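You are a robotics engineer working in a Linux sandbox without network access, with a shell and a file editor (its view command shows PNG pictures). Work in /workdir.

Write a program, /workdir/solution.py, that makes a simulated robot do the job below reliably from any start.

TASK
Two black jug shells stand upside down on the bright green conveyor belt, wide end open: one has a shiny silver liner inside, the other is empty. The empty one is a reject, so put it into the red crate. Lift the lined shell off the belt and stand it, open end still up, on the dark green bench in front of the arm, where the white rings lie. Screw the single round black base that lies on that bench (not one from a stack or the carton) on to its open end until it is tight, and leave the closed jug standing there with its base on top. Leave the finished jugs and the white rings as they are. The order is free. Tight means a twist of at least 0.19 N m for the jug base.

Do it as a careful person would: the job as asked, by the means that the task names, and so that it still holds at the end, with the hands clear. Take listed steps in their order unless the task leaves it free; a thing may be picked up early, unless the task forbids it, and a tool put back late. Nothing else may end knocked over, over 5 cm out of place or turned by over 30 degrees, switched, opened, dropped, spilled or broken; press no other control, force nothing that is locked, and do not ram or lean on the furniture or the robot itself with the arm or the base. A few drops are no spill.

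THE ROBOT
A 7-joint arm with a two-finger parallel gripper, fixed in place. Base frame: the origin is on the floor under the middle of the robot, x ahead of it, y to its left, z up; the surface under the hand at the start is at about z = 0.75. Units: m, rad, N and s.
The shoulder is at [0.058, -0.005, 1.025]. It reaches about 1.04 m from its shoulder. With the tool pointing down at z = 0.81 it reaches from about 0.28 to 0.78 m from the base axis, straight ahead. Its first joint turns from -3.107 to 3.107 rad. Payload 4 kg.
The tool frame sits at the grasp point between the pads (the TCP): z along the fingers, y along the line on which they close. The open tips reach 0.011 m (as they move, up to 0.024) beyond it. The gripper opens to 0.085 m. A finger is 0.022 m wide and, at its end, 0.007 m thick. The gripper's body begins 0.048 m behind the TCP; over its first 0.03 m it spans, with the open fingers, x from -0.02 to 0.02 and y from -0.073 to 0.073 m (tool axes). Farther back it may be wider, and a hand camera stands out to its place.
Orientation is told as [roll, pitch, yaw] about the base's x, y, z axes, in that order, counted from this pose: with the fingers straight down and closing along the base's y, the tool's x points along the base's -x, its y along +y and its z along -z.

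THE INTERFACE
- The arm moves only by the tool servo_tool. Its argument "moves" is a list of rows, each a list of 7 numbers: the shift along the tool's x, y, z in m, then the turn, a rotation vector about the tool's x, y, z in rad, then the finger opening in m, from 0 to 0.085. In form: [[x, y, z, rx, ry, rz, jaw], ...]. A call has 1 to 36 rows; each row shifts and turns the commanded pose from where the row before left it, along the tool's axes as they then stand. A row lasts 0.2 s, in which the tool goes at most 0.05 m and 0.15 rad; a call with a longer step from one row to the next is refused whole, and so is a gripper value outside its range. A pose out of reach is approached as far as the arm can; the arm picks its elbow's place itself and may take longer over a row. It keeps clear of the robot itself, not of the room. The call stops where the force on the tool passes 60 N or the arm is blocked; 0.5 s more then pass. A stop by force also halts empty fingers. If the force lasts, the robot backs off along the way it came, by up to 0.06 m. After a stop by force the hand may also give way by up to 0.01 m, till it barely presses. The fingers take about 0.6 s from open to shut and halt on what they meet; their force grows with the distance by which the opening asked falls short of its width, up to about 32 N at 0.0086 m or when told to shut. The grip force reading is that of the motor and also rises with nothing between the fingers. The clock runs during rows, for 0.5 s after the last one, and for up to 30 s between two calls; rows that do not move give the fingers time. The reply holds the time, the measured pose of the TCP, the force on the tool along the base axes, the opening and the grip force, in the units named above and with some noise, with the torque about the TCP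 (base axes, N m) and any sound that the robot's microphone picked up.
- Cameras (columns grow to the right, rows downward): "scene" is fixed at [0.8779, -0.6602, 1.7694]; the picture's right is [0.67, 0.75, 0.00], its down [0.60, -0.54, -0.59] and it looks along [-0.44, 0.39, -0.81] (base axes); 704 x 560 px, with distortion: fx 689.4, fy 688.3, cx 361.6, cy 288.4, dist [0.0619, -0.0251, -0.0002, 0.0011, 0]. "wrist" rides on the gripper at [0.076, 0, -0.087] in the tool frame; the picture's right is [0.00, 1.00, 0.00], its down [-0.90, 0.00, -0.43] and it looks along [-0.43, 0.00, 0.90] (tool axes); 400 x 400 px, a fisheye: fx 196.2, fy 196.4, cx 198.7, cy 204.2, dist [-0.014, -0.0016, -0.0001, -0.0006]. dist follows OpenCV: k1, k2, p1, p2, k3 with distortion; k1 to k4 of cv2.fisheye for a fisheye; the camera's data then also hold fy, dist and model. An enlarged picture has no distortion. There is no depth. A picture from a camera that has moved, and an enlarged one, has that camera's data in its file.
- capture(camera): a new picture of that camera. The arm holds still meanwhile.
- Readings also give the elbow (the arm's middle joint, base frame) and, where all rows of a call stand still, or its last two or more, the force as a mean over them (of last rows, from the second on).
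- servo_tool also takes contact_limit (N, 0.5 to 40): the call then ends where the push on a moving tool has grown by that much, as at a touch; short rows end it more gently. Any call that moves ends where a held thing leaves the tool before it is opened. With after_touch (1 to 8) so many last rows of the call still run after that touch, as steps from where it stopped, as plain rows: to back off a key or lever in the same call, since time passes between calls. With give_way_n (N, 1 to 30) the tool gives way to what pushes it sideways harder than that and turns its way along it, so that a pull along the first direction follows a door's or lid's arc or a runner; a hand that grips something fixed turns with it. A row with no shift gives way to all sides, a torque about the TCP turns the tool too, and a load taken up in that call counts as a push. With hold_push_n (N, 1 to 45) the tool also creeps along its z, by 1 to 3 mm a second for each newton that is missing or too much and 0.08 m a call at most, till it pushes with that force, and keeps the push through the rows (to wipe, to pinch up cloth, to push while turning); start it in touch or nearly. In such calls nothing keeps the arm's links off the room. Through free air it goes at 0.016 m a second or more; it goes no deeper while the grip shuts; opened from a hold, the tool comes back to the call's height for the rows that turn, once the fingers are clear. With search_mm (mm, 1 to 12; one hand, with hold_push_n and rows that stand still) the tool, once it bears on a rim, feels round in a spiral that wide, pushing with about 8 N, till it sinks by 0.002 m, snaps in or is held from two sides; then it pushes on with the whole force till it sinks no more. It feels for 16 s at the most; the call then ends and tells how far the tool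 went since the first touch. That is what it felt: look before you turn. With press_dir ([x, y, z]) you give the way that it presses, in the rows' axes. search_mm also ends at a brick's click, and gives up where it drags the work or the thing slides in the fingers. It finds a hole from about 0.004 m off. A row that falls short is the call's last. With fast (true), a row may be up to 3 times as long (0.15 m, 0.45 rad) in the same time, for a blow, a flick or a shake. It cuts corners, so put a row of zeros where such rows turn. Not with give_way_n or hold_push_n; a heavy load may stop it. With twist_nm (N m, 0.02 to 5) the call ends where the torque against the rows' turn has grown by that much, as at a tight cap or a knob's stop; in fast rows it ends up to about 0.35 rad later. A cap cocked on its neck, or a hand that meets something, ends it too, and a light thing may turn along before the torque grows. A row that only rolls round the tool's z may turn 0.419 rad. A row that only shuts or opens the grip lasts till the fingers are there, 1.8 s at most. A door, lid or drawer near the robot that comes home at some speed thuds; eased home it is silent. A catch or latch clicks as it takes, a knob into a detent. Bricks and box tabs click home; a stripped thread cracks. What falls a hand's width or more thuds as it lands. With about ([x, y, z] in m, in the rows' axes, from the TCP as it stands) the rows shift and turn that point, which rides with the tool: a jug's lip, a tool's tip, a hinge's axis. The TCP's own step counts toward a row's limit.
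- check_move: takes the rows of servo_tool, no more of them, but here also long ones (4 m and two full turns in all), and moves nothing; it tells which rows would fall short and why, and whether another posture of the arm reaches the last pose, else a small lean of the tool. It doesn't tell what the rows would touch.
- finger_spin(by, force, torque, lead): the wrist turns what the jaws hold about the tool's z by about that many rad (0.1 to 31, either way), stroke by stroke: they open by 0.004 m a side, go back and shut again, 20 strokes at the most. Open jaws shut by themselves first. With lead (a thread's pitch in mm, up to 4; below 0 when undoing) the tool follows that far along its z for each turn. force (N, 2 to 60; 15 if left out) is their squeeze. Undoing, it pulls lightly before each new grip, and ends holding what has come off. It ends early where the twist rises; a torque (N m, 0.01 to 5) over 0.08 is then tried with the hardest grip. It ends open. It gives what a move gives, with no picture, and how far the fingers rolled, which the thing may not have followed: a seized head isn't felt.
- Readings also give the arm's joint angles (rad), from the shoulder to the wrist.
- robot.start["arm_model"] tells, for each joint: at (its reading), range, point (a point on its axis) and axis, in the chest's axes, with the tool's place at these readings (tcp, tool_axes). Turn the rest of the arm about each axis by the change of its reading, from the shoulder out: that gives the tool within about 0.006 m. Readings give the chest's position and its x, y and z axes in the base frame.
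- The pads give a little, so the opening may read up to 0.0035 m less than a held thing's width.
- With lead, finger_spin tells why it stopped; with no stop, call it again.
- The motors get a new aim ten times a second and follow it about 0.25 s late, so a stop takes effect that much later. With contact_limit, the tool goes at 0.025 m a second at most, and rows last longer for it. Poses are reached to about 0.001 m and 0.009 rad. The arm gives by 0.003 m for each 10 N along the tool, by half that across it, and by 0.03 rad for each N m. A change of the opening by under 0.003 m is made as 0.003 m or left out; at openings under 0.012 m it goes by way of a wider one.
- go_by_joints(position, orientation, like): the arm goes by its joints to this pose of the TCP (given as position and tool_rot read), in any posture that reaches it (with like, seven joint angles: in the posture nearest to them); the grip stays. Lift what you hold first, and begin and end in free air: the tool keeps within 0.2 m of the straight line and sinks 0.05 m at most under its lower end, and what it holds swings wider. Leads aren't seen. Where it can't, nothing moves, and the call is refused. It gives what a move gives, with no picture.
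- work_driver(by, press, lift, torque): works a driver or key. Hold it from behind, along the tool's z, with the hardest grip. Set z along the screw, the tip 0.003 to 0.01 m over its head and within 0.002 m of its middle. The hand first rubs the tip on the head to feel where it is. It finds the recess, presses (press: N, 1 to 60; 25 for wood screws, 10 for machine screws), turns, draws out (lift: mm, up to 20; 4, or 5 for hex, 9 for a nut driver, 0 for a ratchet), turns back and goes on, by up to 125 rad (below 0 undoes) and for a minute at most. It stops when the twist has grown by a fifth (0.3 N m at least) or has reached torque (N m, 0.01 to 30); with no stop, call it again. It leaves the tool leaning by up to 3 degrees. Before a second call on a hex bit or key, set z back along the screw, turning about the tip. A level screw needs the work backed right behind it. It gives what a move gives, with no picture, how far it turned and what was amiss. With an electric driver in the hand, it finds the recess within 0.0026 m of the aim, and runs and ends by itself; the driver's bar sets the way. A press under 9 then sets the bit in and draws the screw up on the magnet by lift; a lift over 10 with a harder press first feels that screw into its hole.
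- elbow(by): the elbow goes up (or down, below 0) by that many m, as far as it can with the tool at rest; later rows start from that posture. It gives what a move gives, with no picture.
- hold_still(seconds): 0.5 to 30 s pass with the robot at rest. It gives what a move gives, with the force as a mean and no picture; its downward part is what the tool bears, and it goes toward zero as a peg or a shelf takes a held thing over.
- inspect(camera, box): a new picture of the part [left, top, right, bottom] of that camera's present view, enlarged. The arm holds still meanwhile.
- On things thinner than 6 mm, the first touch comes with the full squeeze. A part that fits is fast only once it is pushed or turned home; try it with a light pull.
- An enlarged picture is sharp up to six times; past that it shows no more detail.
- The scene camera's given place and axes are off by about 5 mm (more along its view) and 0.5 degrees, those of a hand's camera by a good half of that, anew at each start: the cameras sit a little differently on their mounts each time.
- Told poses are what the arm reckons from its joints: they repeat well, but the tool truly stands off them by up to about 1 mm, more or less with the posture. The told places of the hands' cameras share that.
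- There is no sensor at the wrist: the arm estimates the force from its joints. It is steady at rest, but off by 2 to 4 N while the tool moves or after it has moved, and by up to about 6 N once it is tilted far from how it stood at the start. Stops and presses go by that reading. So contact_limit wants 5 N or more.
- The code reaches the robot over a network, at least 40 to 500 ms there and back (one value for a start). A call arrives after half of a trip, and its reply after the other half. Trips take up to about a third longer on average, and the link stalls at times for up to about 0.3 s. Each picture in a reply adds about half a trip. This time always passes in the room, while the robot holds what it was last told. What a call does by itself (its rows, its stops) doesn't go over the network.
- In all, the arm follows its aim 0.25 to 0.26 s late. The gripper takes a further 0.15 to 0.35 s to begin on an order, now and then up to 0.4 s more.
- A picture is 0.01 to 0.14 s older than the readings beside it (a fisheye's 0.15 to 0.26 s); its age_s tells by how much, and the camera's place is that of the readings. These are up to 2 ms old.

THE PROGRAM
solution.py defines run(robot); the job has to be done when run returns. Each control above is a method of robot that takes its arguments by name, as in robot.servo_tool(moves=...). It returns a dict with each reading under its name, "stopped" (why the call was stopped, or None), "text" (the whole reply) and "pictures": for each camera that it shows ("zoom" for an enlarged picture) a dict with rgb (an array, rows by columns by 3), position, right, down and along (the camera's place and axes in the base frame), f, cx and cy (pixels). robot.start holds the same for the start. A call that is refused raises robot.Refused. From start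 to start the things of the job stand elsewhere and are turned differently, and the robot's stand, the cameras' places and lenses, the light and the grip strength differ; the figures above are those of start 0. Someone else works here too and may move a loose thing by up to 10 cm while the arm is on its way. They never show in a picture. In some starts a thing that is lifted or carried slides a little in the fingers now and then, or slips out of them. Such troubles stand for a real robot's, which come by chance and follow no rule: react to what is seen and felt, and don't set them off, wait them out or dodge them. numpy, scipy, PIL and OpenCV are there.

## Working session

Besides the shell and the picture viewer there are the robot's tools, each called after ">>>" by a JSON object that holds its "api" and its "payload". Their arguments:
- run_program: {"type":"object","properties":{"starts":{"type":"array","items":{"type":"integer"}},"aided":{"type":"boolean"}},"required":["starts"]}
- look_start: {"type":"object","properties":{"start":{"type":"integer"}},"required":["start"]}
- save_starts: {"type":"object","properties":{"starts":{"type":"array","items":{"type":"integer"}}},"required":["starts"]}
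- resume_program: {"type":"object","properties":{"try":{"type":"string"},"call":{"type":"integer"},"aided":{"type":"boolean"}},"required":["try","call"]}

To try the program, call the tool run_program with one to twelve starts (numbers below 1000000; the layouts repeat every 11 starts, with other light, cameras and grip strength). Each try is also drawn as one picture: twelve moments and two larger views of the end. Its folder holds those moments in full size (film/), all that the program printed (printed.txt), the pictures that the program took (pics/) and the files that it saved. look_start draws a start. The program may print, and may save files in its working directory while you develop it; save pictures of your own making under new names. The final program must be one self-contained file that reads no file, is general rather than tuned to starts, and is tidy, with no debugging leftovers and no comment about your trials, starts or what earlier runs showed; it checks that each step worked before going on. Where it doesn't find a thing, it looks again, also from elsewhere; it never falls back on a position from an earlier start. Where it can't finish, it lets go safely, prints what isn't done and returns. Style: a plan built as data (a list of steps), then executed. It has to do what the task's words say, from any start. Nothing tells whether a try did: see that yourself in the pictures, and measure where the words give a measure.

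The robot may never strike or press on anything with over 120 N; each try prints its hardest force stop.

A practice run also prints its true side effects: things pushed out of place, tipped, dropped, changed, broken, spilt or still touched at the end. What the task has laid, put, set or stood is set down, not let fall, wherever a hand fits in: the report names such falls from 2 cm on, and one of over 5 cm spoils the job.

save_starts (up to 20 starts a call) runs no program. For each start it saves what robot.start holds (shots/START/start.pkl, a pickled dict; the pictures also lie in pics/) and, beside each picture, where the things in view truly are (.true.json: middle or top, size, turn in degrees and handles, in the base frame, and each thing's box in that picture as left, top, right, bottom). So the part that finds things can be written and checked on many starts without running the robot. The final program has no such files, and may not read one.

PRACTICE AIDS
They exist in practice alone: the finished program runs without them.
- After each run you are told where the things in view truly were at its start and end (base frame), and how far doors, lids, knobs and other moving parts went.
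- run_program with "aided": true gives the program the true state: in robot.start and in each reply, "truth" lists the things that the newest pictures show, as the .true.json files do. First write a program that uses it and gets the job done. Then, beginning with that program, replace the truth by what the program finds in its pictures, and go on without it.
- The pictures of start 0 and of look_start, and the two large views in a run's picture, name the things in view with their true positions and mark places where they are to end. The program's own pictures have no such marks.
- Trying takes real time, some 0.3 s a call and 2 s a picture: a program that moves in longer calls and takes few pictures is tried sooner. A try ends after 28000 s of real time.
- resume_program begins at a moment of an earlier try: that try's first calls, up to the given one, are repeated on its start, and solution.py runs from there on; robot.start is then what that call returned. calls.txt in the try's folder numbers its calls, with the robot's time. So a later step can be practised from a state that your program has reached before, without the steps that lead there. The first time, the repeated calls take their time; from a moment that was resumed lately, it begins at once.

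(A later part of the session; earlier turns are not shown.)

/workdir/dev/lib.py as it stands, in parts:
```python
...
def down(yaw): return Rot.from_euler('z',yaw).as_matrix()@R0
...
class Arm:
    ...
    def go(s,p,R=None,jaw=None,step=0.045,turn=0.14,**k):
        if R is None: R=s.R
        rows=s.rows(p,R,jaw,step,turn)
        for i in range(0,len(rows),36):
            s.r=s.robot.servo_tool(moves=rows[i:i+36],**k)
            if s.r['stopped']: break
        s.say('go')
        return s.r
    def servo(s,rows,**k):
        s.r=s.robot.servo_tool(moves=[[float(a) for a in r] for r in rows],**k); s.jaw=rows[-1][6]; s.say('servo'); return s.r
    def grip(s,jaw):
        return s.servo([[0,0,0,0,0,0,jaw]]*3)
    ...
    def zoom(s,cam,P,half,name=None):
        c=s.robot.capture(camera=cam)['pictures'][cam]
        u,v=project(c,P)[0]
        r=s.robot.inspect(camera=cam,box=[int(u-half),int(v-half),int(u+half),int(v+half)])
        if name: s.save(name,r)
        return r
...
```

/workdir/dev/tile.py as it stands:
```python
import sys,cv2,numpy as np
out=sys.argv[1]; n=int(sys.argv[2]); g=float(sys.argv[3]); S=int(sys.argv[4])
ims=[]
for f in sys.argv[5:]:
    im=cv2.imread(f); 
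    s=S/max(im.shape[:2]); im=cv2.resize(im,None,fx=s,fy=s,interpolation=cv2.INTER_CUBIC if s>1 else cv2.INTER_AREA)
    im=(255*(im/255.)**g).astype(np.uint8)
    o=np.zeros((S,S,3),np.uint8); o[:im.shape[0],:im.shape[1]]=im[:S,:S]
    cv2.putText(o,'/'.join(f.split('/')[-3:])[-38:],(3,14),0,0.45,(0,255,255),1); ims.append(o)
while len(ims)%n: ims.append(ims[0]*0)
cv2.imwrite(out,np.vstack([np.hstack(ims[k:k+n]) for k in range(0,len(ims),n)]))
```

```bash
cd /workdir/runs/005_start2; cat printed.txt | cut -c1-260 | grep -v "^chest\|^elbow\|^joint a\|^time_s\|^tool_rot\|^opening\|^finger_f\|^wrist_t\|^ft_f\|^position"; cd /workdir;  python3 dev/tile.py dev/t.png 2 0.6 700 runs/005_start2/pics/*zoom.png; tail -3 runs/005_start2/calls.txt; ls runs/005_start2/pics/*zoom.png
```

```text
go 81.0 [0.4682, -0.2308, 0.9849] [0.0, 0.0, -0.44] F [-1.9, 1.0, -1.1] T [-0.12, -0.16, 0.16] open 0.0272 19.6 q [-1.19, 0.775, -1.295, 1.482, 0.745, 1.445, 2.581] None 
go 82.0 [0.4677, -0.2292, 0.9805] [-0.002, 0.001, -0.442] F [-2.3, 1.5, -2.5] T [-0.17, -0.22, 0.2] open 0.0272 20.2 q [-1.189, 0.777, -1.29, 1.492, 0.749, 1.435, 2.573] None 
       [(' shell', [0.46, -0.244, 0.845], 59.0, 0), ('g base', [0.467, -0.229, 0.953], 155.0, 0), (' screw', [0.467, -0.229, 0.952], 0.0, None), (' liner', [0.468, -0.23, 0.852], -101.0, 180)]
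go 84.6 [0.4681, -0.2295, 0.9724] [0.005, 0.002, -0.443] F [0.4, 1.1, 0.6] T [-0.16, 0.13, 0.04] open 0.0272 20.3 q [-1.19, 0.787, -1.285, 1.506, 0.754, 1.415, 2.569] stopped in row 7: the force on the tool changed by as much as was asked; the commanded pose n
joints allow a turn about the tool's z of: [6.283, -0.873]
stopped in row 7: the force on the tool changed by as much as was asked; the commanded pose now lies on the row's line, as far along as the tool got
       [(' shell', [0.46, -0.244, 0.845], 59.0, 0), ('g base', [0.467, -0.228, 0.945], 155.0, 4), (' screw', [0.467, -0.228, 0.944], 0.1, None), (' liner', [0.468, -0.23, 0.852], -101.0, 180)]
servo 87.0 [0.468, -0.2295, 0.9724] [0.005, 0.002, -0.443] F [-0.9, 1.1, 8.2] T [-0.06, 0.17, 0.08] open 0.0272 20.3 q [-1.19, 0.787, -1.285, 1.506, 0.754, 1.414, 2.569] None 
mean force: [-0.5, 1.17, 6.85]
joints allow a turn about the tool's z of: [6.283, -0.873]
       [(' shell', [0.46, -0.244, 0.845], 59.0, 0), ('g base', [0.467, -0.228, 0.945], 155.0, 4), (' screw', [0.467, -0.228, 0.944], 0.1, None), (' liner', [0.468, -0.23, 0.852], -101.0, 180)]
servo 90.0 [0.4678, -0.2299, 0.972] [-0.005, 0.0, -0.941] F [-0.8, -0.4, 7.2] T [-0.22, 0.13, -0.07] open 0.0272 19.7 q [-1.15, 0.714, -1.152, 1.508, 0.663, 1.354, 2.145] None 
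       [(' shell', [0.46, -0.244, 0.845], 59.0, 0), ('g base', [0.467, -0.229, 0.945], 155.0, 5), (' screw', [0.467, -0.229, 0.944], 28.6, None), (' liner', [0.468, -0.23, 0.852], -101.0, 180)]
servo 92.2 [0.4675, -0.2298, 0.9712] [-0.002, -0.005, -1.442] F [-0.9, -0.1, 6.0] T [0.07, 0.09, 0.13] open 0.0272 19.5 q [-1.105, 0.649, -1.016, 1.515, 0.569, 1.295, 1.723] None 
       [(' shell', [0.46, -0.244, 0.845], 59.0, 0), ('g base', [0.467, -0.229, 0.945], 155.0, 5), (' screw', [0.467, -0.229, 0.944], 57.2, None), (' liner', [0.468, -0.23, 0.852], -101.0, 180)]
servo 94.3 [0.4673, -0.23, 0.9703] [0.002, -0.003, -1.944] F [-3.9, 1.1, 9.8] T [-0.21, 0.06, -0.03] open 0.0272 19.7 q [-1.045, 0.593, -0.876, 1.52, 0.475, 1.248, 1.299] None 
       [(' shell', [0.459, -0.244, 0.845], 57.0, 0), ('g base', [0.467, -0.229, 0.944], 153.0, 4), (' screw', [0.467, -0.229, 0.943], 83.9, None), (' liner', [0.468, -0.23, 0.852], -102.0, 180)]
servo 96.8 [0.4673, -0.2296, 0.9669] [0.0, -0.004, -2.442] F [-2.2, 0.6, 10.8] T [0.06, 0.06, 0.11] open 0.0272 19.7 q [-0.972, 0.553, -0.735, 1.525, 0.387, 1.215, 0.876] None 
       [(' shell', [0.458, -0.242, 0.845], 57.0, 0), ('g base', [0.467, -0.229, 0.942], 146.0, 0), (' screw', [0.467, -0.229, 0.94], 106.5, None), (' liner', [0.467, -0.229, 0.852], -103.0, 180)]
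servo 98.9 [0.4671, -0.2294, 0.9668] [0.0, -0.002, -2.941] F [-1.5, 2.5, 7.3] T [-0.28, -0.07, 0.06] open 0.0272 19.7 q [-0.895, 0.518, -0.595, 1.531, 0.304, 1.19, 0.449] None 
       [(' shell', [0.458, -0.242, 0.845], 57.0, 0), ('g base', [0.467, -0.229, 0.942], 146.0, 0), (' screw', [0.467, -0.229, 0.94], 134.5, None), (' liner', [0.467, -0.229, 0.852], -103.0, 180)]
servo 101.0 [0.4671, -0.2292, 0.9666] [-0.002, -0.002, 2.84] F [-1.4, 1.3, 9.8] T [-0.02, 0.1, 0.25] open 0.0272 20.1 q [-0.815, 0.49, -0.457, 1.534, 0.227, 1.171, 0.012] None 
       [(' shell', [0.458, -0.242, 0.845], 57.0, 0), ('g base', [0.467, -0.229, 0.942], 143.0, 0), (' screw', [0.467, -0.229, 0.94], 161.0, None), (' liner', [0.467, -0.229, 0.852], -103.0, 180)]
servo 103.2 [0.467, -0.2289, 0.9665] [-0.002, 0.0, 2.34] F [-3.3, 1.6, 7.8] T [0.0, -0.06, 0.05] open 0.0272 19.8 q [-0.731, 0.469, -0.325, 1.541, 0.157, 1.157, -0.424] None 
       [(' shell', [0.459, -0.242, 0.845], 57.0, 0), ('g base', [0.467, -0.229, 0.942], 117.0, 0), (' screw', [0.467, -0.229, 0.94], 163.2, None), (' liner', [0.467, -0.229, 0.852], -103.0, 180)]
servo 105.3 [0.4673, -0.2288, 0.9663] [-0.002, 0.0, 1.843] F [-3.2, 2.2, 9.4] T [-0.09, -0.07, 0.07] open 0.0272 19.6 q [-0.646, 0.454, -0.194, 1.546, 0.091, 1.148, -0.864] None 
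       [(' shell', [0.459, -0.242, 0.845], 56.0, 0), ('g base', [0.467, -0.229, 0.941], 89.0, 0), (' screw', [0.467, -0.229, 0.94], 164.1, None), (' liner', [0.467, -0.229, 0.852], -103.0, 180)]
servo 107.3 [0.4675, -0.2288, 0.966] [-0.004, 0.0, 1.34] F [-2.1, 2.9, 9.0] T [-0.27, -0.02, 0.1] open 0.0272 19.5 q [-0.557, 0.445, -0.065, 1.552, 0.03, 1.143, -1.312] None 
       [(' shell', [0.459, -0.242, 0.845], 56.0, 0), ('g base', [0.467, -0.229, 0.941], 61.0, 0), (' screw', [0.467, -0.229, 0.939], 164.9, None), (' liner', [0.467, -0.229, 0.852], -103.0, 180)]
servo 109.4 [0.4681, -0.2289, 0.9657] [-0.003, 0.001, 0.845] F [-3.1, 1.2, 9.7] T [-0.01, -0.36, -0.04] open 0.0272 19.9 q [-0.469, 0.443, 0.065, 1.553, -0.028, 1.143, -1.758] None 
       [(' shell', [0.459, -0.242, 0.845], 56.0, 0), ('g base', [0.468, -0.229, 0.941], 34.0, 0), (' screw', [0.468, -0.229, 0.939], 165.5, None), (' liner', [0.467, -0.229, 0.852], -103.0, 180)]
servo 111.5 [0.4681, -0.2296, 0.9654] [-0.004, -0.003, 0.344] F [-0.4, 2.3, 8.5] T [-0.12, -0.1, 0.09] open 0.0268 20.1 q [-0.386, 0.443, 0.192, 1.56, -0.089, 1.143, -2.201] None 
       [(' shell', [0.458, -0.243, 0.845], 56.0, 0), ('g base', [0.467, -0.229, 0.941], 5.0, 0), (' screw', [0.467, -0.229, 0.939], 166.0, None), (' liner', [0.467, -0.229, 0.853], -104.0, 180)]
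90 111.8 s capture
91 112.3 s capture
92 112.8 s inspect
runs/005_start2/pics/071_zoom.png
runs/005_start2/pics/083_zoom.png
runs/005_start2/pics/110_zoom.png
```

View /workdir/dev/t.png

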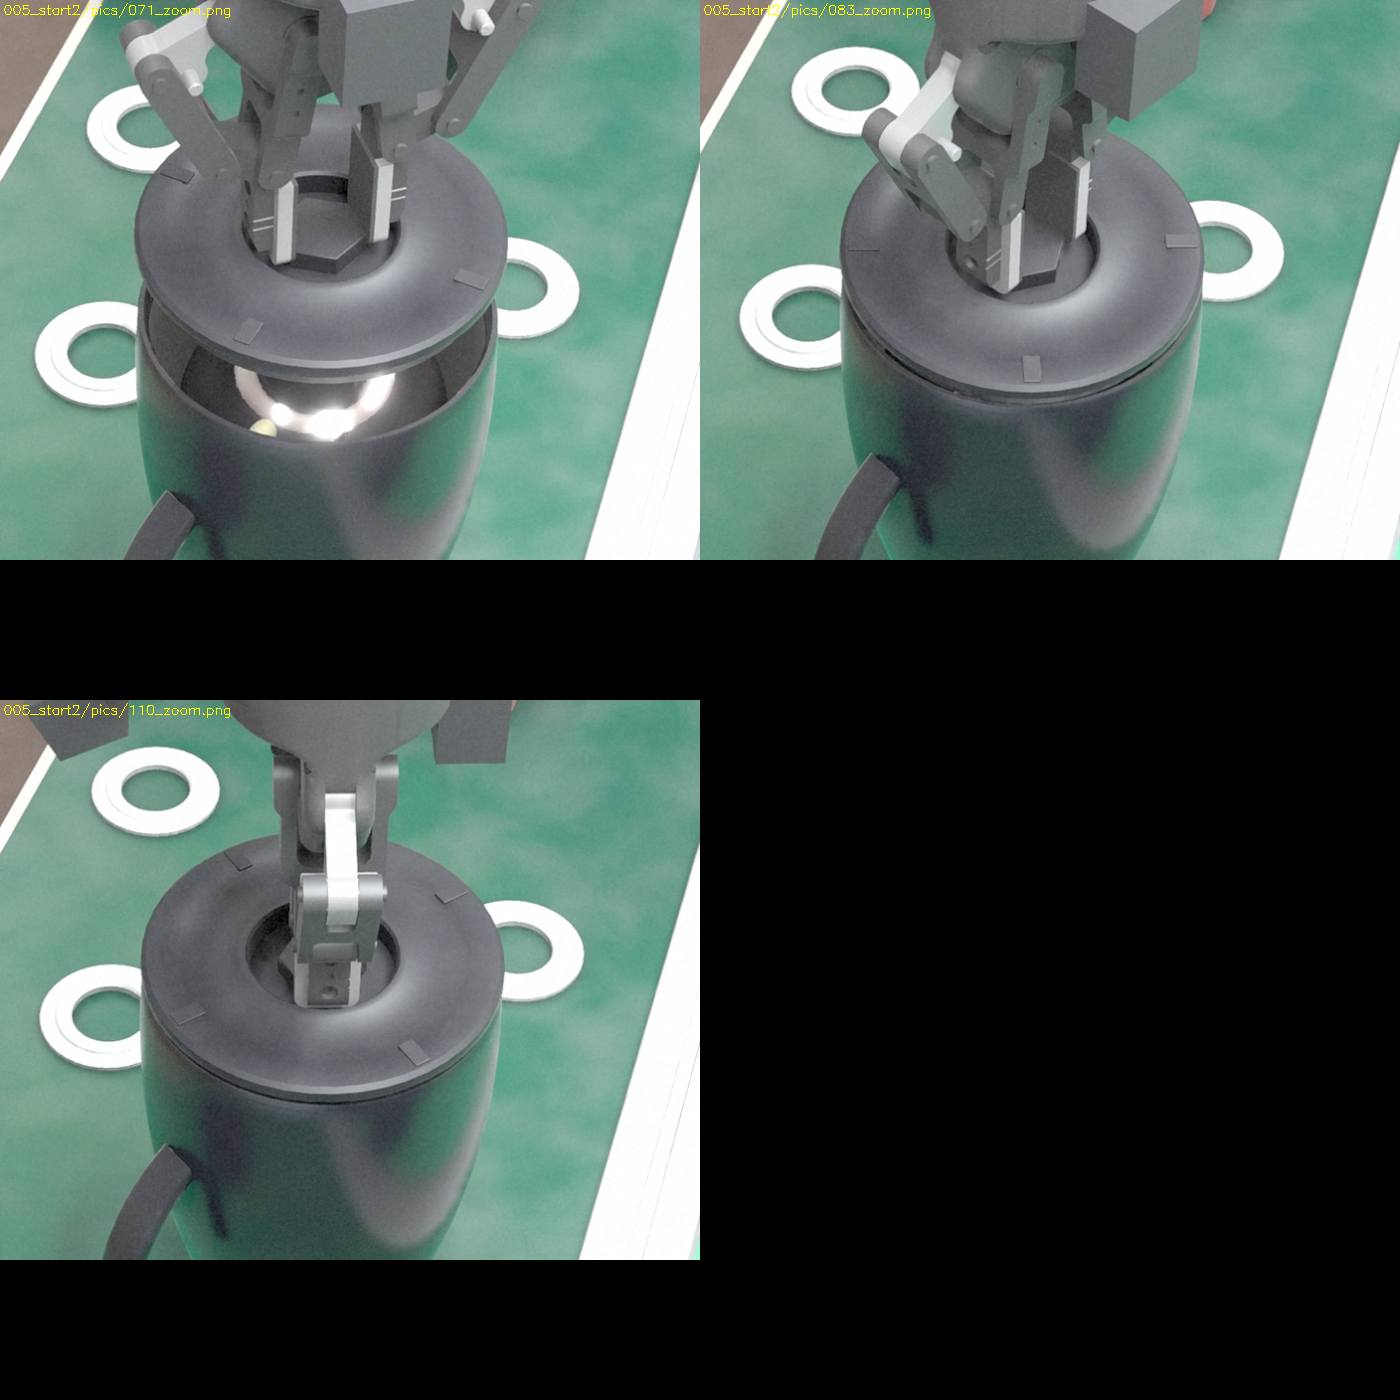

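```bash
cd /workdir; cat > dev/e3.py <<'E'
def run(robot):
    a=Arm.__new__(Arm); a.robot=robot; a.jaw=0; a.r=robot.hold_still(seconds=0.5)
    G=np.array([0.468,-0.23,0.94])
    def look(): 
        r=robot.capture(camera='scene')
        print('      ',[(t['name'][-6:],t['centre'],t.get('yaw',t.get('now')),t.get('tilt')) for t in r['truth'] if t['name'] in ("jug shell's liner",'jug shell','pressure screw','jug base') and t['centre'][2]>0.8 and t['centre'][0]<0.6])
    def look2(): 
        r=a.r
        print('      ',[(t['name'][-6:],t['centre'],t.get('yaw',t.get('now')),t.get('tilt')) for t in r['truth'] if t['name'] in ("jug shell's liner",'jug shell','pressure screw','jug base') and t['centre'][2]>0.8 and t['centre'][0]<0.6])
    R=down(np.pi*1.7-1)
    a.go(G+[0,0,0.045],R); a.go(G+[0,0,0.04],R);look()
    a.go(G+[0,0,0.015],R,step=0.002,contact_limit=7); look2()
    for i in range(3):
        a.servo([[0,0,0,0,0,-0.125,0]]*4,hold_push_n=6); look2()
    a.grip(0.031); look2()
    R=a.R
    R=down(np.pi*1.7+0.5)
    a.go(G+[0,0,0.05],R); a.grip(0.08); a.go(G+[0,0,0.03],R); look2()
    a.go(G+[0,0,0.015],R,step=0.002,contact_limit=7); look2()
    a.servo([[0,0,0,0,0,0,0.08]]*5,hold_push_n=10);look2()
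    a.zoom('scene',G,60)
    for i in range(11):
        a.servo([[0,0,0,0,0,0.125,0.08]]*4,hold_push_n=10); look2()
    a.go(a.p+[0,0,0.012]); look2()
    for i in range(11):
        a.servo([[0,0,0,0,0,-0.25,0.08]]*2)
    a.go(G+[0,0,0.03],R); look2()
    a.go(G+[0,0,0.015],R,step=0.002,contact_limit=7); look2()
    a.servo([[0,0,0,0,0,0,0.08]]*5,hold_push_n=10);look2()
    for i in range(16):
        a.servo([[0,0,0,0,0,0.0625,0.08]]*4,hold_push_n=10); look2()
    a.zoom('scene',G,60)
E
cat dev/lib.py dev/e3.py > solution.py
```

```text
(no output)
```

>>> {"api": "resume_program", "payload": {"try": "004_start2", "call": 58, "aided": true}}

```text
start 2: the program ran to its end; ended at 168 s after 60 calls; force stops 0; side effects: base is still touched; picture: runs/006_start2/film.png
truly, at the start (base frame, m): empty jug shell middle [0.725, 0.136, 0.848], turned -90.0 degrees; reject crate middle [0.346, 0.302, 0.82], turned 89.0 degrees; jug shell middle [0.72, -0.065, 0.848], turned 60.0 degrees; near bench top [0.408, -0.2, 0.75], turned -90.0 degrees; jug base middle [0.348, -0.4, 0.758], turned -90.0 degrees; pressure screw middle [0.348, -0.4, 0.758], turned to 0.0 degrees (shut 0.0, open 900.0); silicone seal ring middle [0.34, -0.115, 0.752], turned -90.0 degrees
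truly, at the end (base frame, m): empty jug shell middle [0.725, 0.136, 0.848], turned -90.0 degrees; reject crate middle [0.346, 0.302, 0.82], turned 89.0 degrees; jug shell middle [0.453, -0.218, 0.845], turned -39.0 degrees; jug base middle [0.466, -0.228, 0.938], turned -21.0 degrees; pressure screw middle [0.466, -0.228, 0.938], turned to 0.0 degrees (shut 0.0, open 900.0); silicone seal ring middle [0.682, -0.368, 0.925], turned 68.0 degrees; vacuum jug middle [0.668, -0.36, 0.855], turned -31.0 degrees; silicone seal ring middle [0.34, -0.115, 0.752], turned -90.0 degrees; vacuum jug's liner middle [0.682, -0.368, 0.847], turned 68.0 degrees; silicone seal ring middle [0.503, -0.018, 0.752], turned -50.0 degrees; jug base middle [0.682, -0.368, 0.761], turned -31.0 degrees; silicone seal ring middle [0.68, -0.515, 0.925], turned 105.0 degrees; vacuum jug middle [0.673, -0.5, 0.855], turned -63.0 degrees; silicone seal ring middle [0.31, 0.031, 0.752], turned -70.0 degrees; vacuum jug's liner middle [0.68, -0.515, 0.847], turned 105.0 degrees; silicone seal ring middle [0.815, -0.374, 0.925], turned -6.0 degrees
truly, parts that move: pressure screw turns from 0 (shut) to 900 (open) degrees: 0 at the start, 0 to 0 on the way, 0 at the end
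.0, 7.6] T [-0.19, -0.05, 0.11] open 0.0832 4.4 q [-1.171, 0.775, -1.225, 1.541, 0.75, 1.353, 0.321] None 
       [(' shell', [0.459, -0.247, 0.845], 55.0, 0), ('g base', [0.469, -0.234, 0.938], 76.0, 0), (' screw', [0.469, -0.234, 0.938], 0.0, None)]
servo 157.3 [0.4699, -0.2294, 0.9563] [0.012, 0.005, -2.939] F [-1.9, 1.2, 11.4] T [-0.32, 0.3, 0.21] open 0.084 4.8 q [-1.155, 0.735, -1.159, 1.546, 0.7, 1.311, 0.113] None 
       [(' shell', [0.456, -0.244, 0.845], 42.0, 0), ('g base', [0.468, -0.233, 0.938], 62.0, 0), (' screw', [0.468, -0.233, 0.938], 0.0, None)]
servo 158.9 [0.4699, -0.2305, 0.956] [0.005, 0.005, 3.096] F [-2.1, -0.1, 9.4] T [-0.2, -0.08, 0.14] open 0.084 5.0 q [-1.133, 0.703, -1.087, 1.541, 0.644, 1.285, -0.086] None 
       [(' shell', [0.453, -0.241, 0.845], 29.0, 0), ('g base', [0.467, -0.233, 0.938], 49.0, 0), (' screw', [0.467, -0.233, 0.938], 0.0, None)]
servo 160.5 [0.4695, -0.2306, 0.9558] [0.007, 0.009, 2.842] F [-1.5, -0.2, 10.7] T [-0.16, 0.12, 0.09] open 0.0844 5.4 q [-1.105, 0.667, -1.012, 1.546, 0.593, 1.25, -0.298] None 
       [(' shell', [0.45, -0.237, 0.845], 15.0, 0), ('g base', [0.466, -0.233, 0.938], 34.0, 0), (' screw', [0.466, -0.233, 0.938], 0.0, None)]
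servo 162.1 [0.4695, -0.2302, 0.9558] [0.007, 0.007, 2.594] F [-2.4, 1.0, 9.9] T [-0.12, -0.11, 0.11] open 0.0844 5.2 q [-1.068, 0.637, -0.935, 1.543, 0.543, 1.232, -0.504] None 
       [(' shell', [0.449, -0.232, 0.845], 1.0, 0), ('g base', [0.465, -0.232, 0.938], 20.0, 0), (' screw', [0.465, -0.232, 0.938], 0.0, None)]
servo 163.8 [0.4691, -0.2302, 0.956] [0.0, 0.009, 2.342] F [-1.8, 2.1, 9.5] T [-0.36, -0.07, 0.11] open 0.084 4.4 q [-1.04, 0.607, -0.864, 1.548, 0.487, 1.204, -0.709] None 
       [(' shell', [0.449, -0.227, 0.845], -13.0, 0), ('g base', [0.465, -0.23, 0.938], 6.0, 0), (' screw', [0.465, -0.23, 0.938], 0.0, None)]
servo 165.5 [0.4699, -0.23, 0.9554] [0.002, 0.007, 2.093] F [-1.6, 0.3, 9.3] T [-0.01, -0.1, 0.09] open 0.0848 4.7 q [-0.997, 0.585, -0.785, 1.546, 0.44, 1.19, -0.918] None 
       [(' shell', [0.451, -0.222, 0.845], -26.0, 0), ('g base', [0.465, -0.229, 0.938], -8.0, 0), (' screw', [0.465, -0.229, 0.938], 0.0, None)]
servo 167.1 [0.4695, -0.23, 0.9545] [-0.004, 0.007, 1.841] F [-1.3, 2.9, 10.2] T [-0.17, 0.1, 0.22] open 0.0856 5.5 q [-0.958, 0.56, -0.709, 1.552, 0.389, 1.168, -1.127] None 
       [(' shell', [0.453, -0.218, 0.845], -39.0, 0), ('g base', [0.466, -0.228, 0.938], -21.0, 0), (' screw', [0.466, -0.228, 0.938], 0.0, None)]
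```

```bash
cd /workdir/runs/006_start2; sed -e 's/ q \[[^]]*\]//' -e "s/, (' liner.*//" printed.txt | cut -c1-200; tail -4 calls.txt
```

```text
go 81.7 [0.4676, -0.2296, 0.9848] [0.0, -0.003, -1.944] F [-1.8, 1.9, -2.6] T [-0.21, -0.24, 0.15] open 0.0272 19.6 None 
go 82.7 [0.4676, -0.2297, 0.9801] [0.0, -0.002, -1.943] F [0.1, 1.4, 0.6] T [-0.31, 0.09, 0.0] open 0.0272 20.2 None 
       [(' shell', [0.46, -0.244, 0.845], 59.0, 0), ('g base', [0.467, -0.229, 0.953], 69.0, 0), (' screw', [0.467, -0.229, 0.952], 0.0, None)
go 85.9 [0.4674, -0.2302, 0.9693] [0.0, -0.002, -1.943] F [-1.7, 0.6, 0.9] T [-0.25, -0.18, 0.04] open 0.0272 19.7 stopped in row 9: the force on the tool changed by as much as was asked; the commande
       [(' shell', [0.459, -0.243, 0.845], 59.0, 0), ('g base', [0.467, -0.229, 0.942], 69.0, 0), (' screw', [0.467, -0.229, 0.941], 0.0, None)
servo 87.5 [0.4683, -0.2309, 0.9691] [0.003, 0.004, -1.441] F [-3.6, 0.3, 5.4] T [-0.09, -0.27, -0.09] open 0.0268 20.0 None 
       [(' shell', [0.466, -0.246, 0.845], 84.0, 0), ('g base', [0.468, -0.23, 0.942], 97.0, 0), (' screw', [0.468, -0.23, 0.941], -0.0, None)
servo 89.1 [0.4685, -0.2303, 0.9689] [0.002, -0.002, -0.941] F [-4.4, 1.4, 5.8] T [-0.29, -0.62, -0.2] open 0.0272 19.9 None 
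       [(' shell', [0.474, -0.244, 0.845], 113.0, 0), ('g base', [0.468, -0.229, 0.942], 126.0, 0), (' screw', [0.468, -0.229, 0.941], -0.0, None)
servo 90.8 [0.468, -0.2298, 0.9687] [0.005, -0.002, -0.44] F [-2.8, 2.2, 4.7] T [-0.11, -0.4, -0.09] open 0.0272 19.6 None 
       [(' shell', [0.48, -0.239, 0.845], 141.0, 0), ('g base', [0.467, -0.229, 0.942], 154.0, 0), (' screw', [0.467, -0.229, 0.941], -0.0, None)
servo 93.0 [0.4681, -0.2296, 0.9689] [0.004, -0.002, -0.436] F [-2.6, 1.5, -0.7] T [-0.17, -0.34, -0.09] open 0.0312 0.2 None 
       [(' shell', [0.48, -0.239, 0.845], 142.0, 0), ('g base', [0.467, -0.229, 0.942], 154.0, 0), (' screw', [0.467, -0.229, 0.941], 0.0, None)
go 94.0 [0.4681, -0.2305, 0.9876] [-0.002, 0.004, -0.447] F [-1.4, 2.4, -0.3] T [-0.34, -0.13, -0.03] open 0.0312 0.2 None 
servo 96.6 [0.4681, -0.2305, 0.9871] [-0.002, 0.003, -0.445] F [-1.3, 2.4, -0.4] T [-0.34, -0.11, -0.03] open 0.0808 0.0 None 
go 97.6 [0.4681, -0.2302, 0.9708] [-0.002, 0.003, -0.445] F [-1.8, 3.3, 0.6] T [-0.46, -0.21, 0.03] open 0.0808 0.1 None 
       [(' shell', [0.48, -0.239, 0.845], 142.0, 0), ('g base', [0.467, -0.229, 0.942], 154.0, 0), (' screw', [0.467, -0.229, 0.941], 0.0, None)
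go 100.0 [0.4678, -0.2297, 0.9621] [0.0, -0.003, -0.447] F [-1.6, 3.7, 1.7] T [-0.55, -0.17, 0.12] open 0.0804 0.7 stopped in row 7: the force on the tool changed by as much as was asked; the commande
       [(' shell', [0.48, -0.239, 0.845], 142.0, 0), ('g base', [0.467, -0.229, 0.942], 154.0, 0), (' screw', [0.467, -0.229, 0.941], 0.0, None)
servo 101.3 [0.4673, -0.2298, 0.9623] [0.0, -0.003, -0.447] F [-0.4, 2.5, 2.5] T [-0.31, -0.07, 0.11] open 0.08 0.0 stopped in row 3: the held thing left the tool; the commanded pose is now the measur
       [(' shell', [0.48, -0.239, 0.845], 142.0, 0), ('g base', [0.467, -0.229, 0.942], 154.0, 0), (' screw', [0.467, -0.229, 0.941], 0.0, None)
servo 103.9 [0.4676, -0.2294, 0.9612] [0.0, -0.007, -0.948] F [-4.4, 0.2, 8.9] T [-0.04, -0.16, -0.03] open 0.082 3.7 None 
       [(' shell', [0.48, -0.239, 0.845], 142.0, 0), ('g base', [0.467, -0.229, 0.942], 126.0, 0), (' screw', [0.467, -0.229, 0.941], 0.0, None)]
servo 105.5 [0.4675, -0.2296, 0.9606] [0.0, -0.004, -1.443] F [-4.4, 3.7, 9.4] T [-0.5, 0.1, 0.05] open 0.0824 4.3 None 
       [(' shell', [0.48, -0.239, 0.845], 142.0, 0), ('g base', [0.467, -0.229, 0.941], 97.0, 0), (' screw', [0.467, -0.229, 0.941], 0.0, None)]
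servo 107.2 [0.4677, -0.2299, 0.9605] [-0.002, -0.002, -1.948] F [-2.8, 3.0, 9.0] T [-0.42, 0.05, 0.06] open 0.0824 4.7 None 
       [(' shell', [0.48, -0.239, 0.845], 142.0, 0), ('g base', [0.467, -0.229, 0.941], 69.0, 0), (' screw', [0.467, -0.229, 0.94], 0.0, None)]
servo 108.9 [0.4674, -0.2301, 0.9601] [-0.002, 0.0, -2.443] F [-5.2, 1.9, 8.8] T [-0.22, -0.22, -0.05] open 0.0824 4.3 None 
       [(' shell', [0.48, -0.239, 0.845], 142.0, 0), ('g base', [0.467, -0.229, 0.941], 40.0, 0), (' screw', [0.467, -0.229, 0.94], 0.0, None)]
servo 110.6 [0.4679, -0.2303, 0.9599] [0.0, 0.002, -2.948] F [-4.4, 2.9, 12.4] T [-0.31, 0.08, -0.07] open 0.0824 4.7 None 
       [(' shell', [0.48, -0.239, 0.845], 142.0, 0), ('g base', [0.468, -0.229, 0.941], 11.0, 0), (' screw', [0.468, -0.229, 0.94], 0.0, None)]
servo 112.2 [0.4681, -0.2296, 0.9599] [-0.002, 0.003, 2.839] F [-2.6, 3.5, 7.4] T [-0.23, 0.17, -0.02] open 0.0824 4.1 None 
       [(' shell', [0.481, -0.239, 0.845], 140.0, 0), ('g base', [0.468, -0.229, 0.94], -17.0, 0), (' screw', [0.468, -0.229, 0.939], 0.0, None)]
servo 113.8 [0.4677, -0.2294, 0.9594] [-0.004, 0.005, 2.341] F [-3.0, 3.2, 11.8] T [-0.22, 0.07, 0.0] open 0.0828 5.7 None 
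       [(' shell', [0.481, -0.239, 0.845], 140.0, 0), ('g base', [0.468, -0.229, 0.94], -46.0, 0), (' screw', [0.468, -0.229, 0.939], 0.0, None)]
servo 115.4 [0.4683, -0.2291, 0.959] [-0.004, 0.005, 1.838] F [-1.9, 4.1, 9.1] T [-0.33, 0.03, 0.09] open 0.0824 4.2 None 
       [(' shell', [0.481, -0.239, 0.845], 139.0, 0), ('g base', [0.469, -0.229, 0.94], -74.0, 0), (' screw', [0.469, -0.229, 0.939], 0.0, None)]
servo 117.0 [0.4686, -0.2289, 0.9589] [-0.003, 0.002, 1.342] F [-2.9, 4.7, 7.7] T [-0.3, -0.15, -0.09] open 0.0824 4.5 None 
       [(' shell', [0.481, -0.24, 0.845], 138.0, 0), ('g base', [0.469, -0.229, 0.939], -103.0, 0), (' screw', [0.469, -0.229, 0.939], 0.0, None)]
servo 118.7 [0.4691, -0.2293, 0.9584] [-0.005, -0.002, 0.836] F [-2.0, 3.6, 9.4] T [-0.19, 0.03, 0.0] open 0.0824 4.3 None 
       [(' shell', [0.481, -0.24, 0.845], 137.0, 0), ('g base', [0.47, -0.229, 0.939], -132.0, 0), (' screw', [0.47, -0.229, 0.938], 0.0, None)]
servo 120.3 [0.4694, -0.2298, 0.9581] [-0.005, -0.007, 0.342] F [0.0, 3.0, 9.1] T [-0.21, 0.13, -0.02] open 0.0824 5.0 None 
       [(' shell', [0.481, -0.241, 0.845], 136.0, 0), ('g base', [0.47, -0.23, 0.939], -160.0, 0), (' screw', [0.47, -0.23, 0.938], 0.0, None)]
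go 121.3 [0.4678, -0.2299, 0.9642] [-0.005, -0.003, 0.342] F [-1.9, 0.2, -0.9] T [0.03, -0.33, 0.05] open 0.08 0.1 stopped in row 1: the held thing left the tool; the commanded pose is now the measure
       [(' shell', [0.481, -0.241, 0.845], 136.0, 0), ('g base', [0.47, -0.23, 0.939], -160.0, 0), (' screw', [0.47, -0.23, 0.938], 0.0, None)]
servo 122.5 [0.4682, -0.2298, 0.9642] [-0.005, -0.002, 0.848] F [-0.9, 1.6, -1.8] T [-0.27, 0.02, -0.09] open 0.08 0.1 None 
servo 123.7 [0.468, -0.23, 0.965] [-0.005, 0.002, 1.348] F [-1.0, 1.2, -1.4] T [-0.13, -0.07, 0.05] open 0.08 0.0 None 
servo 125.0 [0.4676, -0.2301, 0.9642] [-0.003, 0.0, 1.848] F [-2.5, 0.8, -1.0] T [-0.2, -0.29, -0.07] open 0.08 0.0 None 
servo 126.2 [0.4675, -0.2298, 0.9644] [-0.003, 0.009, 2.344] F [0.9, 3.1, -0.2] T [-0.5, 0.21, -0.07] open 0.08 0.0 None 
servo 127.5 [0.4676, -0.2303, 0.9642] [-0.002, 0.009, 2.841] F [-1.8, 3.0, 0.7] T [-0.51, -0.14, -0.1] open 0.08 0.1 None 
servo 128.8 [0.4672, -0.2298, 0.9644] [0.0, 0.007, -2.936] F [-1.7, 0.3, -0.7] T [0.01, -0.14, -0.15] open 0.08 0.1 None 
servo 130.0 [0.4685, -0.2295, 0.9644] [0.007, -0.002, -2.441] F [-2.7, 1.6, 1.2] T [-0.3, -0.29, 0.09] open 0.08 0.1 None 
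servo 131.3 [0.4674, -0.2297, 0.9642] [0.009, 0.003, -1.941] F [-1.9, 0.9, -2.8] T [-0.19, -0.09, 0.0] open 0.08 0.0 None 
servo 132.6 [0.4677, -0.2297, 0.9638] [0.007, 0.002, -1.436] F [-0.7, 2.4, -0.5] T [-0.34, 0.12, -0.03] open 0.08 0.0 None 
servo 133.8 [0.4674, -0.2298, 0.9641] [0.002, -0.003, -0.941] F [-1.6, 1.5, -1.3] T [-0.31, -0.25, 0.08] open 0.08 0.1 None 
servo 135.2 [0.4677, -0.2296, 0.9641] [0.004, -0.005, -0.438] F [-1.0, 1.8, -1.8] T [-0.44, -0.06, -0.04] open 0.08 0.0 None 
go 136.2 [0.4677, -0.2303, 0.9699] [-0.003, 0.002, -0.442] F [-1.5, 0.8, -2.2] T [-0.11, -0.1, -0.09] open 0.08 0.0 None 
       [(' shell', [0.481, -0.241, 0.845], 136.0, 0), ('g base', [0.47, -0.23, 0.939], -160.0, 0), (' screw', [0.47, -0.23, 0.938], 0.0, None)]
go 138.7 [0.4676, -0.23, 0.9595] [-0.002, 0.002, -0.442] F [-0.8, -2.1, 1.5] T [0.18, 0.01, 0.01] open 0.0804 0.2 stopped in row 8: the force on the tool changed by as much as was asked; the commanded
       [(' shell', [0.481, -0.241, 0.845], 136.0, 0), ('g base', [0.47, -0.23, 0.939], -160.0, 0), (' screw', [0.47, -0.23, 0.938], 0.0, None)]
servo 140.5 [0.4678, -0.2294, 0.9583] [-0.005, -0.002, -0.45] F [-2.9, -1.0, 8.8] T [0.03, 0.03, 0.06] open 0.0824 3.6 None 
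       [(' shell', [0.481, -0.241, 0.845], 136.0, 0), ('g base', [0.47, -0.23, 0.939], -160.0, 0), (' screw', [0.47, -0.23, 0.938], 0.0, None)]
servo 142.1 [0.4687, -0.2291, 0.9582] [-0.003, -0.002, -0.696] F [-4.1, 3.6, 9.4] T [-0.39, -0.02, -0.1] open 0.0824 3.8 None 
       [(' shell', [0.482, -0.241, 0.845], 136.0, 0), ('g base', [0.47, -0.23, 0.939], -175.0, 0), (' screw', [0.47, -0.23, 0.938], 0.0, None)]
servo 143.7 [0.4684, -0.2288, 0.9578] [0.002, -0.005, -0.941] F [-2.8, 3.2, 11.3] T [-0.07, -0.11, -0.02] open 0.0828 4.9 None 
       [(' shell', [0.482, -0.241, 0.845], 136.0, 0), ('g base', [0.47, -0.23, 0.939], 171.0, 0), (' screw', [0.47, -0.23, 0.938], 0.0, None)]
servo 145.3 [0.4696, -0.2289, 0.9581] [0.003, -0.003, -1.192] F [-2.1, 1.0, 7.5] T [0.04, -0.31, 0.17] open 0.0824 3.8 None 
       [(' shell', [0.481, -0.243, 0.845], 129.0, 0), ('g base', [0.471, -0.23, 0.939], 157.0, 0), (' screw', [0.471, -0.23, 0.938], 0.0, None)]
servo 146.9 [0.4695, -0.2292, 0.9571] [0.007, -0.007, -1.436] F [-0.8, -0.1, 11.0] T [0.13, -0.25, 0.13] open 0.0832 4.9 None 
       [(' shell', [0.479, -0.245, 0.845], 120.0, 0), ('g base', [0.471, -0.231, 0.939], 144.0, 0), (' screw', [0.471, -0.231, 0.938], 0.0, None)]
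servo 149.2 [0.4698, -0.2293, 0.9575] [0.007, -0.003, -1.691] F [0.0, 0.7, 9.9] T [-0.03, 0.05, 0.07] open 0.0824 5.6 None 
       [(' shell', [0.476, -0.247, 0.845], 107.0, 0), ('g base', [0.471, -0.231, 0.939], 131.0, 0), (' screw', [0.471, -0.231, 0.938], 0.0, None)]
servo 150.8 [0.47, -0.2298, 0.9574] [0.009, -0.004, -1.937] F [-1.3, 3.0, 8.5] T [-0.34, -0.21, 0.1] open 0.0828 5.2 None 
       [(' shell', [0.472, -0.248, 0.845], 94.0, 0), ('g base', [0.471, -0.232, 0.939], 117.0, 0), (' screw', [0.471, -0.232, 0.938], 0.0, None)]
servo 152.4 [0.47, -0.2296, 0.9572] [0.01, 0.003, -2.19] F [-0.6, 1.1, 10.1] T [-0.17, -0.07, 0.15] open 0.0832 5.0 None 
       [(' shell', [0.468, -0.248, 0.845], 81.0, 0), ('g base', [0.47, -0.232, 0.938], 103.0, 0), (' screw', [0.47, -0.232, 0.938], 0.0, None)]
servo 154.1 [0.4703, -0.2295, 0.9566] [0.007, -0.002, -2.442] F [-1.6, -1.1, 11.9] T [0.14, -0.16, 0.19] open 0.0836 5.0 None 
       [(' shell', [0.464, -0.248, 0.845], 69.0, 0), ('g base', [0.469, -0.233, 0.938], 89.0, 0), (' screw', [0.469, -0.233, 0.938], 0.0, None)]
servo 155.7 [0.4699, -0.2298, 0.9567] [0.011, -0.002, -2.691] F [-2.5, 1.0, 7.6] T [-0.19, -0.05, 0.11] open 0.0832 4.4 None 
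       [(' shell', [0.459, -0.247, 0.845], 55.0, 0), ('g base', [0.469, -0.234, 0.938], 76.0, 0), (' screw', [0.469, -0.234, 0.938], 0.0, None)]
servo 157.3 [0.4699, -0.2294, 0.9563] [0.012, 0.005, -2.939] F [-1.9, 1.2, 11.4] T [-0.32, 0.3, 0.21] open 0.084 4.8 None 
       [(' shell', [0.456, -0.244, 0.845], 42.0, 0), ('g base', [0.468, -0.233, 0.938], 62.0, 0), (' screw', [0.468, -0.233, 0.938], 0.0, None)]
servo 158.9 [0.4699, -0.2305, 0.956] [0.005, 0.005, 3.096] F [-2.1, -0.1, 9.4] T [-0.2, -0.08, 0.14] open 0.084 5.0 None 
       [(' shell', [0.453, -0.241, 0.845], 29.0, 0), ('g base', [0.467, -0.233, 0.938], 49.0, 0), (' screw', [0.467, -0.233, 0.938], 0.0, None)]
servo 160.5 [0.4695, -0.2306, 0.9558] [0.007, 0.009, 2.842] F [-1.5, -0.2, 10.7] T [-0.16, 0.12, 0.09] open 0.0844 5.4 None 
       [(' shell', [0.45, -0.237, 0.845], 15.0, 0), ('g base', [0.466, -0.233, 0.938], 34.0, 0), (' screw', [0.466, -0.233, 0.938], 0.0, None)]
servo 162.1 [0.4695, -0.2302, 0.9558] [0.007, 0.007, 2.594] F [-2.4, 1.0, 9.9] T [-0.12, -0.11, 0.11] open 0.0844 5.2 None 
       [(' shell', [0.449, -0.232, 0.845], 1.0, 0), ('g base', [0.465, -0.232, 0.938], 20.0, 0), (' screw', [0.465, -0.232, 0.938], 0.0, None)]
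servo 163.8 [0.4691, -0.2302, 0.956] [0.0, 0.009, 2.342] F [-1.8, 2.1, 9.5] T [-0.36, -0.07, 0.11] open 0.084 4.4 None 
       [(' shell', [0.449, -0.227, 0.845], -13.0, 0), ('g base', [0.465, -0.23, 0.938], 6.0, 0), (' screw', [0.465, -0.23, 0.938], 0.0, None)]
servo 165.5 [0.4699, -0.23, 0.9554] [0.002, 0.007, 2.093] F [-1.6, 0.3, 9.3] T [-0.01, -0.1, 0.09] open 0.0848 4.7 None 
       [(' shell', [0.451, -0.222, 0.845], -26.0, 0), ('g base', [0.465, -0.229, 0.938], -8.0, 0), (' screw', [0.465, -0.229, 0.938], 0.0, None)]
servo 167.1 [0.4695, -0.23, 0.9545] [-0.004, 0.007, 1.841] F [-1.3, 2.9, 10.2] T [-0.17, 0.1, 0.22] open 0.0856 5.5 None 
       [(' shell', [0.453, -0.218, 0.845], -39.0, 0), ('g base', [0.466, -0.228, 0.938], -21.0, 0), (' screw', [0.466, -0.228, 0.938], 0.0, None)]
115 165.5 s servo_tool
116 167.1 s servo_tool
117 167.4 s capture
118 167.9 s inspect
```

```bash
cd /workdir; cat > dev/e3.py <<'E'
def run(robot):
    a=Arm.__new__(Arm); a.robot=robot; a.jaw=0.085; a.r=robot.hold_still(seconds=0.5)
    G=np.array([0.47,-0.23,0.94])
    def say(t):
        r=a.r
        T={t['name']:t for t in r['truth'] if 'centre' in t and t['centre'][2]>0.8 and t['centre'][0]<0.6}
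        s,b=T['jug shell'],T['jug base']
        print(t,r['time_s'],r['position'],r['tool_rot'],'F',r['ft_force'],'T',r['wrist_torque'],'o',r['opening'],r['finger_force'],'|',b['centre'],s['yaw'],s['tilt'],'rel',(b['yaw']-s['yaw']+180)%360-180,T['pressure screw']['now'],(r['stopped'] or '')[:60],[(k,r[k]) for k in r if 'sound' in k or 'mean' in k or 'heard' in k])
    a.say=say
    R=down(np.pi*1.7+0.5)
    a.grip(0.085)
    a.go(G+[0,0,0.03],R)
    a.go(G+[0,0,0.01],R,step=0.002,contact_limit=7)
    for F in (15,20,25,30,35,40):
        a.servo([[0,0,0,0,0,0,0.085]]*5,hold_push_n=F)
        for i in range(4):
            a.servo([[0,0,0,0,0,0.06,0.085]]*4,hold_push_n=F)
    print(a.r['text'])
    a.zoom('scene',G,60)
    a.go(a.p+[0,0,0.02])
    for i in range(3):
        a.r=robot.hold_still(seconds=10); say('still')
    a.zoom('scene',G,60)
E
cat dev/lib.py dev/e3.py > solution.py
```

```text
(no output)
```

>>> {"api": "resume_program", "payload": {"try": "006_start2", "call": 98, "aided": true}}

```text
start 2: the program ran to its end; ended at 229 s after 42 calls; force stops 0; side effects: base is still touched; picture: runs/007_start2/film.png
truly, at the start (base frame, m): empty jug shell middle [0.725, 0.136, 0.848], turned -90.0 degrees; reject crate middle [0.346, 0.302, 0.82], turned 89.0 degrees; jug shell middle [0.72, -0.065, 0.848], turned 60.0 degrees; near bench top [0.408, -0.2, 0.75], turned -90.0 degrees; jug base middle [0.348, -0.4, 0.758], turned -90.0 degrees; pressure screw middle [0.348, -0.4, 0.758], turned to 0.0 degrees (shut 0.0, open 900.0); silicone seal ring middle [0.34, -0.115, 0.752], turned -90.0 degrees
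truly, at the end (base frame, m): empty jug shell middle [0.725, 0.136, 0.848], turned -90.0 degrees; reject crate middle [0.346, 0.302, 0.82], turned 89.0 degrees; jug shell middle [0.485, -0.221, 0.845], turned -138.0 degrees; near bench top [0.408, -0.2, 0.75], turned -90.0 degrees; jug base middle [0.473, -0.232, 0.938], turned -128.0 degrees; pressure screw middle [0.473, -0.232, 0.938], turned to 0.0 degrees (shut 0.0, open 900.0); silicone seal ring middle [0.682, -0.368, 0.925], turned 68.0 degrees; vacuum jug middle [0.668, -0.36, 0.855], turned -31.0 degrees; silicone seal ring middle [0.34, -0.115, 0.752], turned -90.0 degrees; vacuum jug's liner middle [0.682, -0.368, 0.847], turned 68.0 degrees; silicone seal ring middle [0.503, -0.018, 0.752], turned -50.0 degrees; jug base middle [0.682, -0.368, 0.761], turned -31.0 degrees; silicone seal ring middle [0.68, -0.515, 0.925], turned 105.0 degrees; vacuum jug middle [0.673, -0.5, 0.855], turned -63.0 degrees; silicone seal ring middle [0.31, 0.031, 0.752], turned -70.0 degrees; vacuum jug's liner middle [0.68, -0.515, 0.847], turned 105.0 degrees
truly, parts that move: pressure screw turns from 0 (shut) to 900 (open) degrees: 0 at the start, 0 to 0 on the way, 0 at the end
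.2] T [0.07, 0.29, 0.16] o 0.0876 2.6 | [0.474, -0.232, 0.938] -56.0 0 rel 10.0 0.0  []
servo 183.2 [0.4728, -0.2319, 0.9547] [-0.007, 0.003, 1.297] F [-2.2, 1.1, 35.5] T [-0.09, 0.9, 0.35] o 0.0876 2.4 | [0.473, -0.232, 0.938] -69.0 0 rel 10.0 0.0  []
servo 184.8 [0.4728, -0.2314, 0.9545] [-0.004, 0.001, 1.056] F [-6.2, 1.1, 33.9] T [0.28, 0.23, 0.24] o 0.088 3.0 | [0.473, -0.232, 0.938] -83.0 0 rel 10.0 0.0  []
servo 186.7 [0.4728, -0.2314, 0.9545] [-0.004, 0.001, 1.056] F [-6.9, 1.4, 39.2] T [0.34, 0.31, 0.22] o 0.088 2.8 | [0.473, -0.232, 0.938] -83.0 0 rel 10.0 0.0  [('mean force', [-6.9, 1.45, 38.95])]
servo 188.3 [0.4733, -0.2314, 0.9545] [-0.003, -0.004, 0.815] F [-8.8, 1.5, 38.6] T [0.41, -0.02, 0.22] o 0.088 2.3 | [0.474, -0.232, 0.938] -96.0 0 rel 9.0 0.0  []
servo 190.0 [0.4732, -0.2314, 0.9545] [-0.005, -0.009, 0.576] F [-6.1, 0.7, 37.0] T [0.34, 0.34, 0.43] o 0.088 2.2 | [0.474, -0.232, 0.938] -110.0 0 rel 10.0 0.0  []
servo 191.6 [0.4738, -0.2314, 0.9547] [-0.007, -0.014, 0.337] F [-4.8, 0.1, 38.9] T [0.35, 0.27, 0.42] o 0.088 3.0 | [0.474, -0.232, 0.938] -124.0 0 rel 10.0 0.0  []
servo 193.2 [0.4744, -0.2314, 0.9547] [-0.005, -0.019, 0.092] F [-4.7, 2.7, 39.7] T [-0.06, 0.2, 0.39] o 0.088 2.0 | [0.474, -0.232, 0.938] -138.0 0 rel 10.0 0.0  []
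time_s: 193.2
position: [0.4744, -0.2314, 0.9547]
tool_rot: [-0.005, -0.019, 0.092]
ft_force: [-4.7, 2.7, 39.7]
wrist_torque: [-0.06, 0.2, 0.39]
opening: 0.088
finger_force: 2.0
joint angles: [-0.606, 0.468, -0.134, 1.56, 0.061, 1.1, -2.59]
elbow: [0.2121, -0.1119, 1.401]
joints allow a turn about the tool's z of: [1.396, -6.283]
chest position: [-0.0007, 0.0003, 1.0248]
chest axes: [[1.0, 0.0, 0.0007], [0.0, 1.0, -0.0003], [-0.0007, 0.0003, 1.0]]
go 195.2 [0.4734, -0.2307, 0.9552] [-0.003, -0.012, 0.088] F [1.3, 2.7, 5.3] T [-0.47, -0.09, -0.02] o 0.0876 2.3 | [0.473, -0.232, 0.939] -138.0 0 rel 10.0 0.0  []
still 206.0 [0.4733, -0.2307, 0.9552] [-0.003, -0.014, 0.086] F [1.1, 2.7, 4.9] T [-0.49, -0.1, -0.08] o 0.0876 2.2 | [0.473, -0.232, 0.939] -138.0 0 rel 10.0 0.0  [('mean force', [1.26, 2.76, 5.03])]
still 216.9 [0.4733, -0.2307, 0.9552] [-0.003, -0.014, 0.086] F [1.2, 2.8, 4.8] T [-0.52, -0.09, -0.09] o 0.0876 2.3 | [0.473, -0.232, 0.939] -138.0 0 rel 10.0 0.0  [('mean force', [1.2, 2.79, 4.85])]
still 227.7 [0.4733, -0.2308, 0.9552] [-0.003, -0.014, 0.086] F [1.1, 2.7, 4.8] T [-0.52, -0.08, -0.08] o 0.0876 2.0 | [0.473, -0.232, 0.938] -138.0 0 rel 10.0 0.0  [('mean force', [1.12, 2.74, 4.78])]
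```

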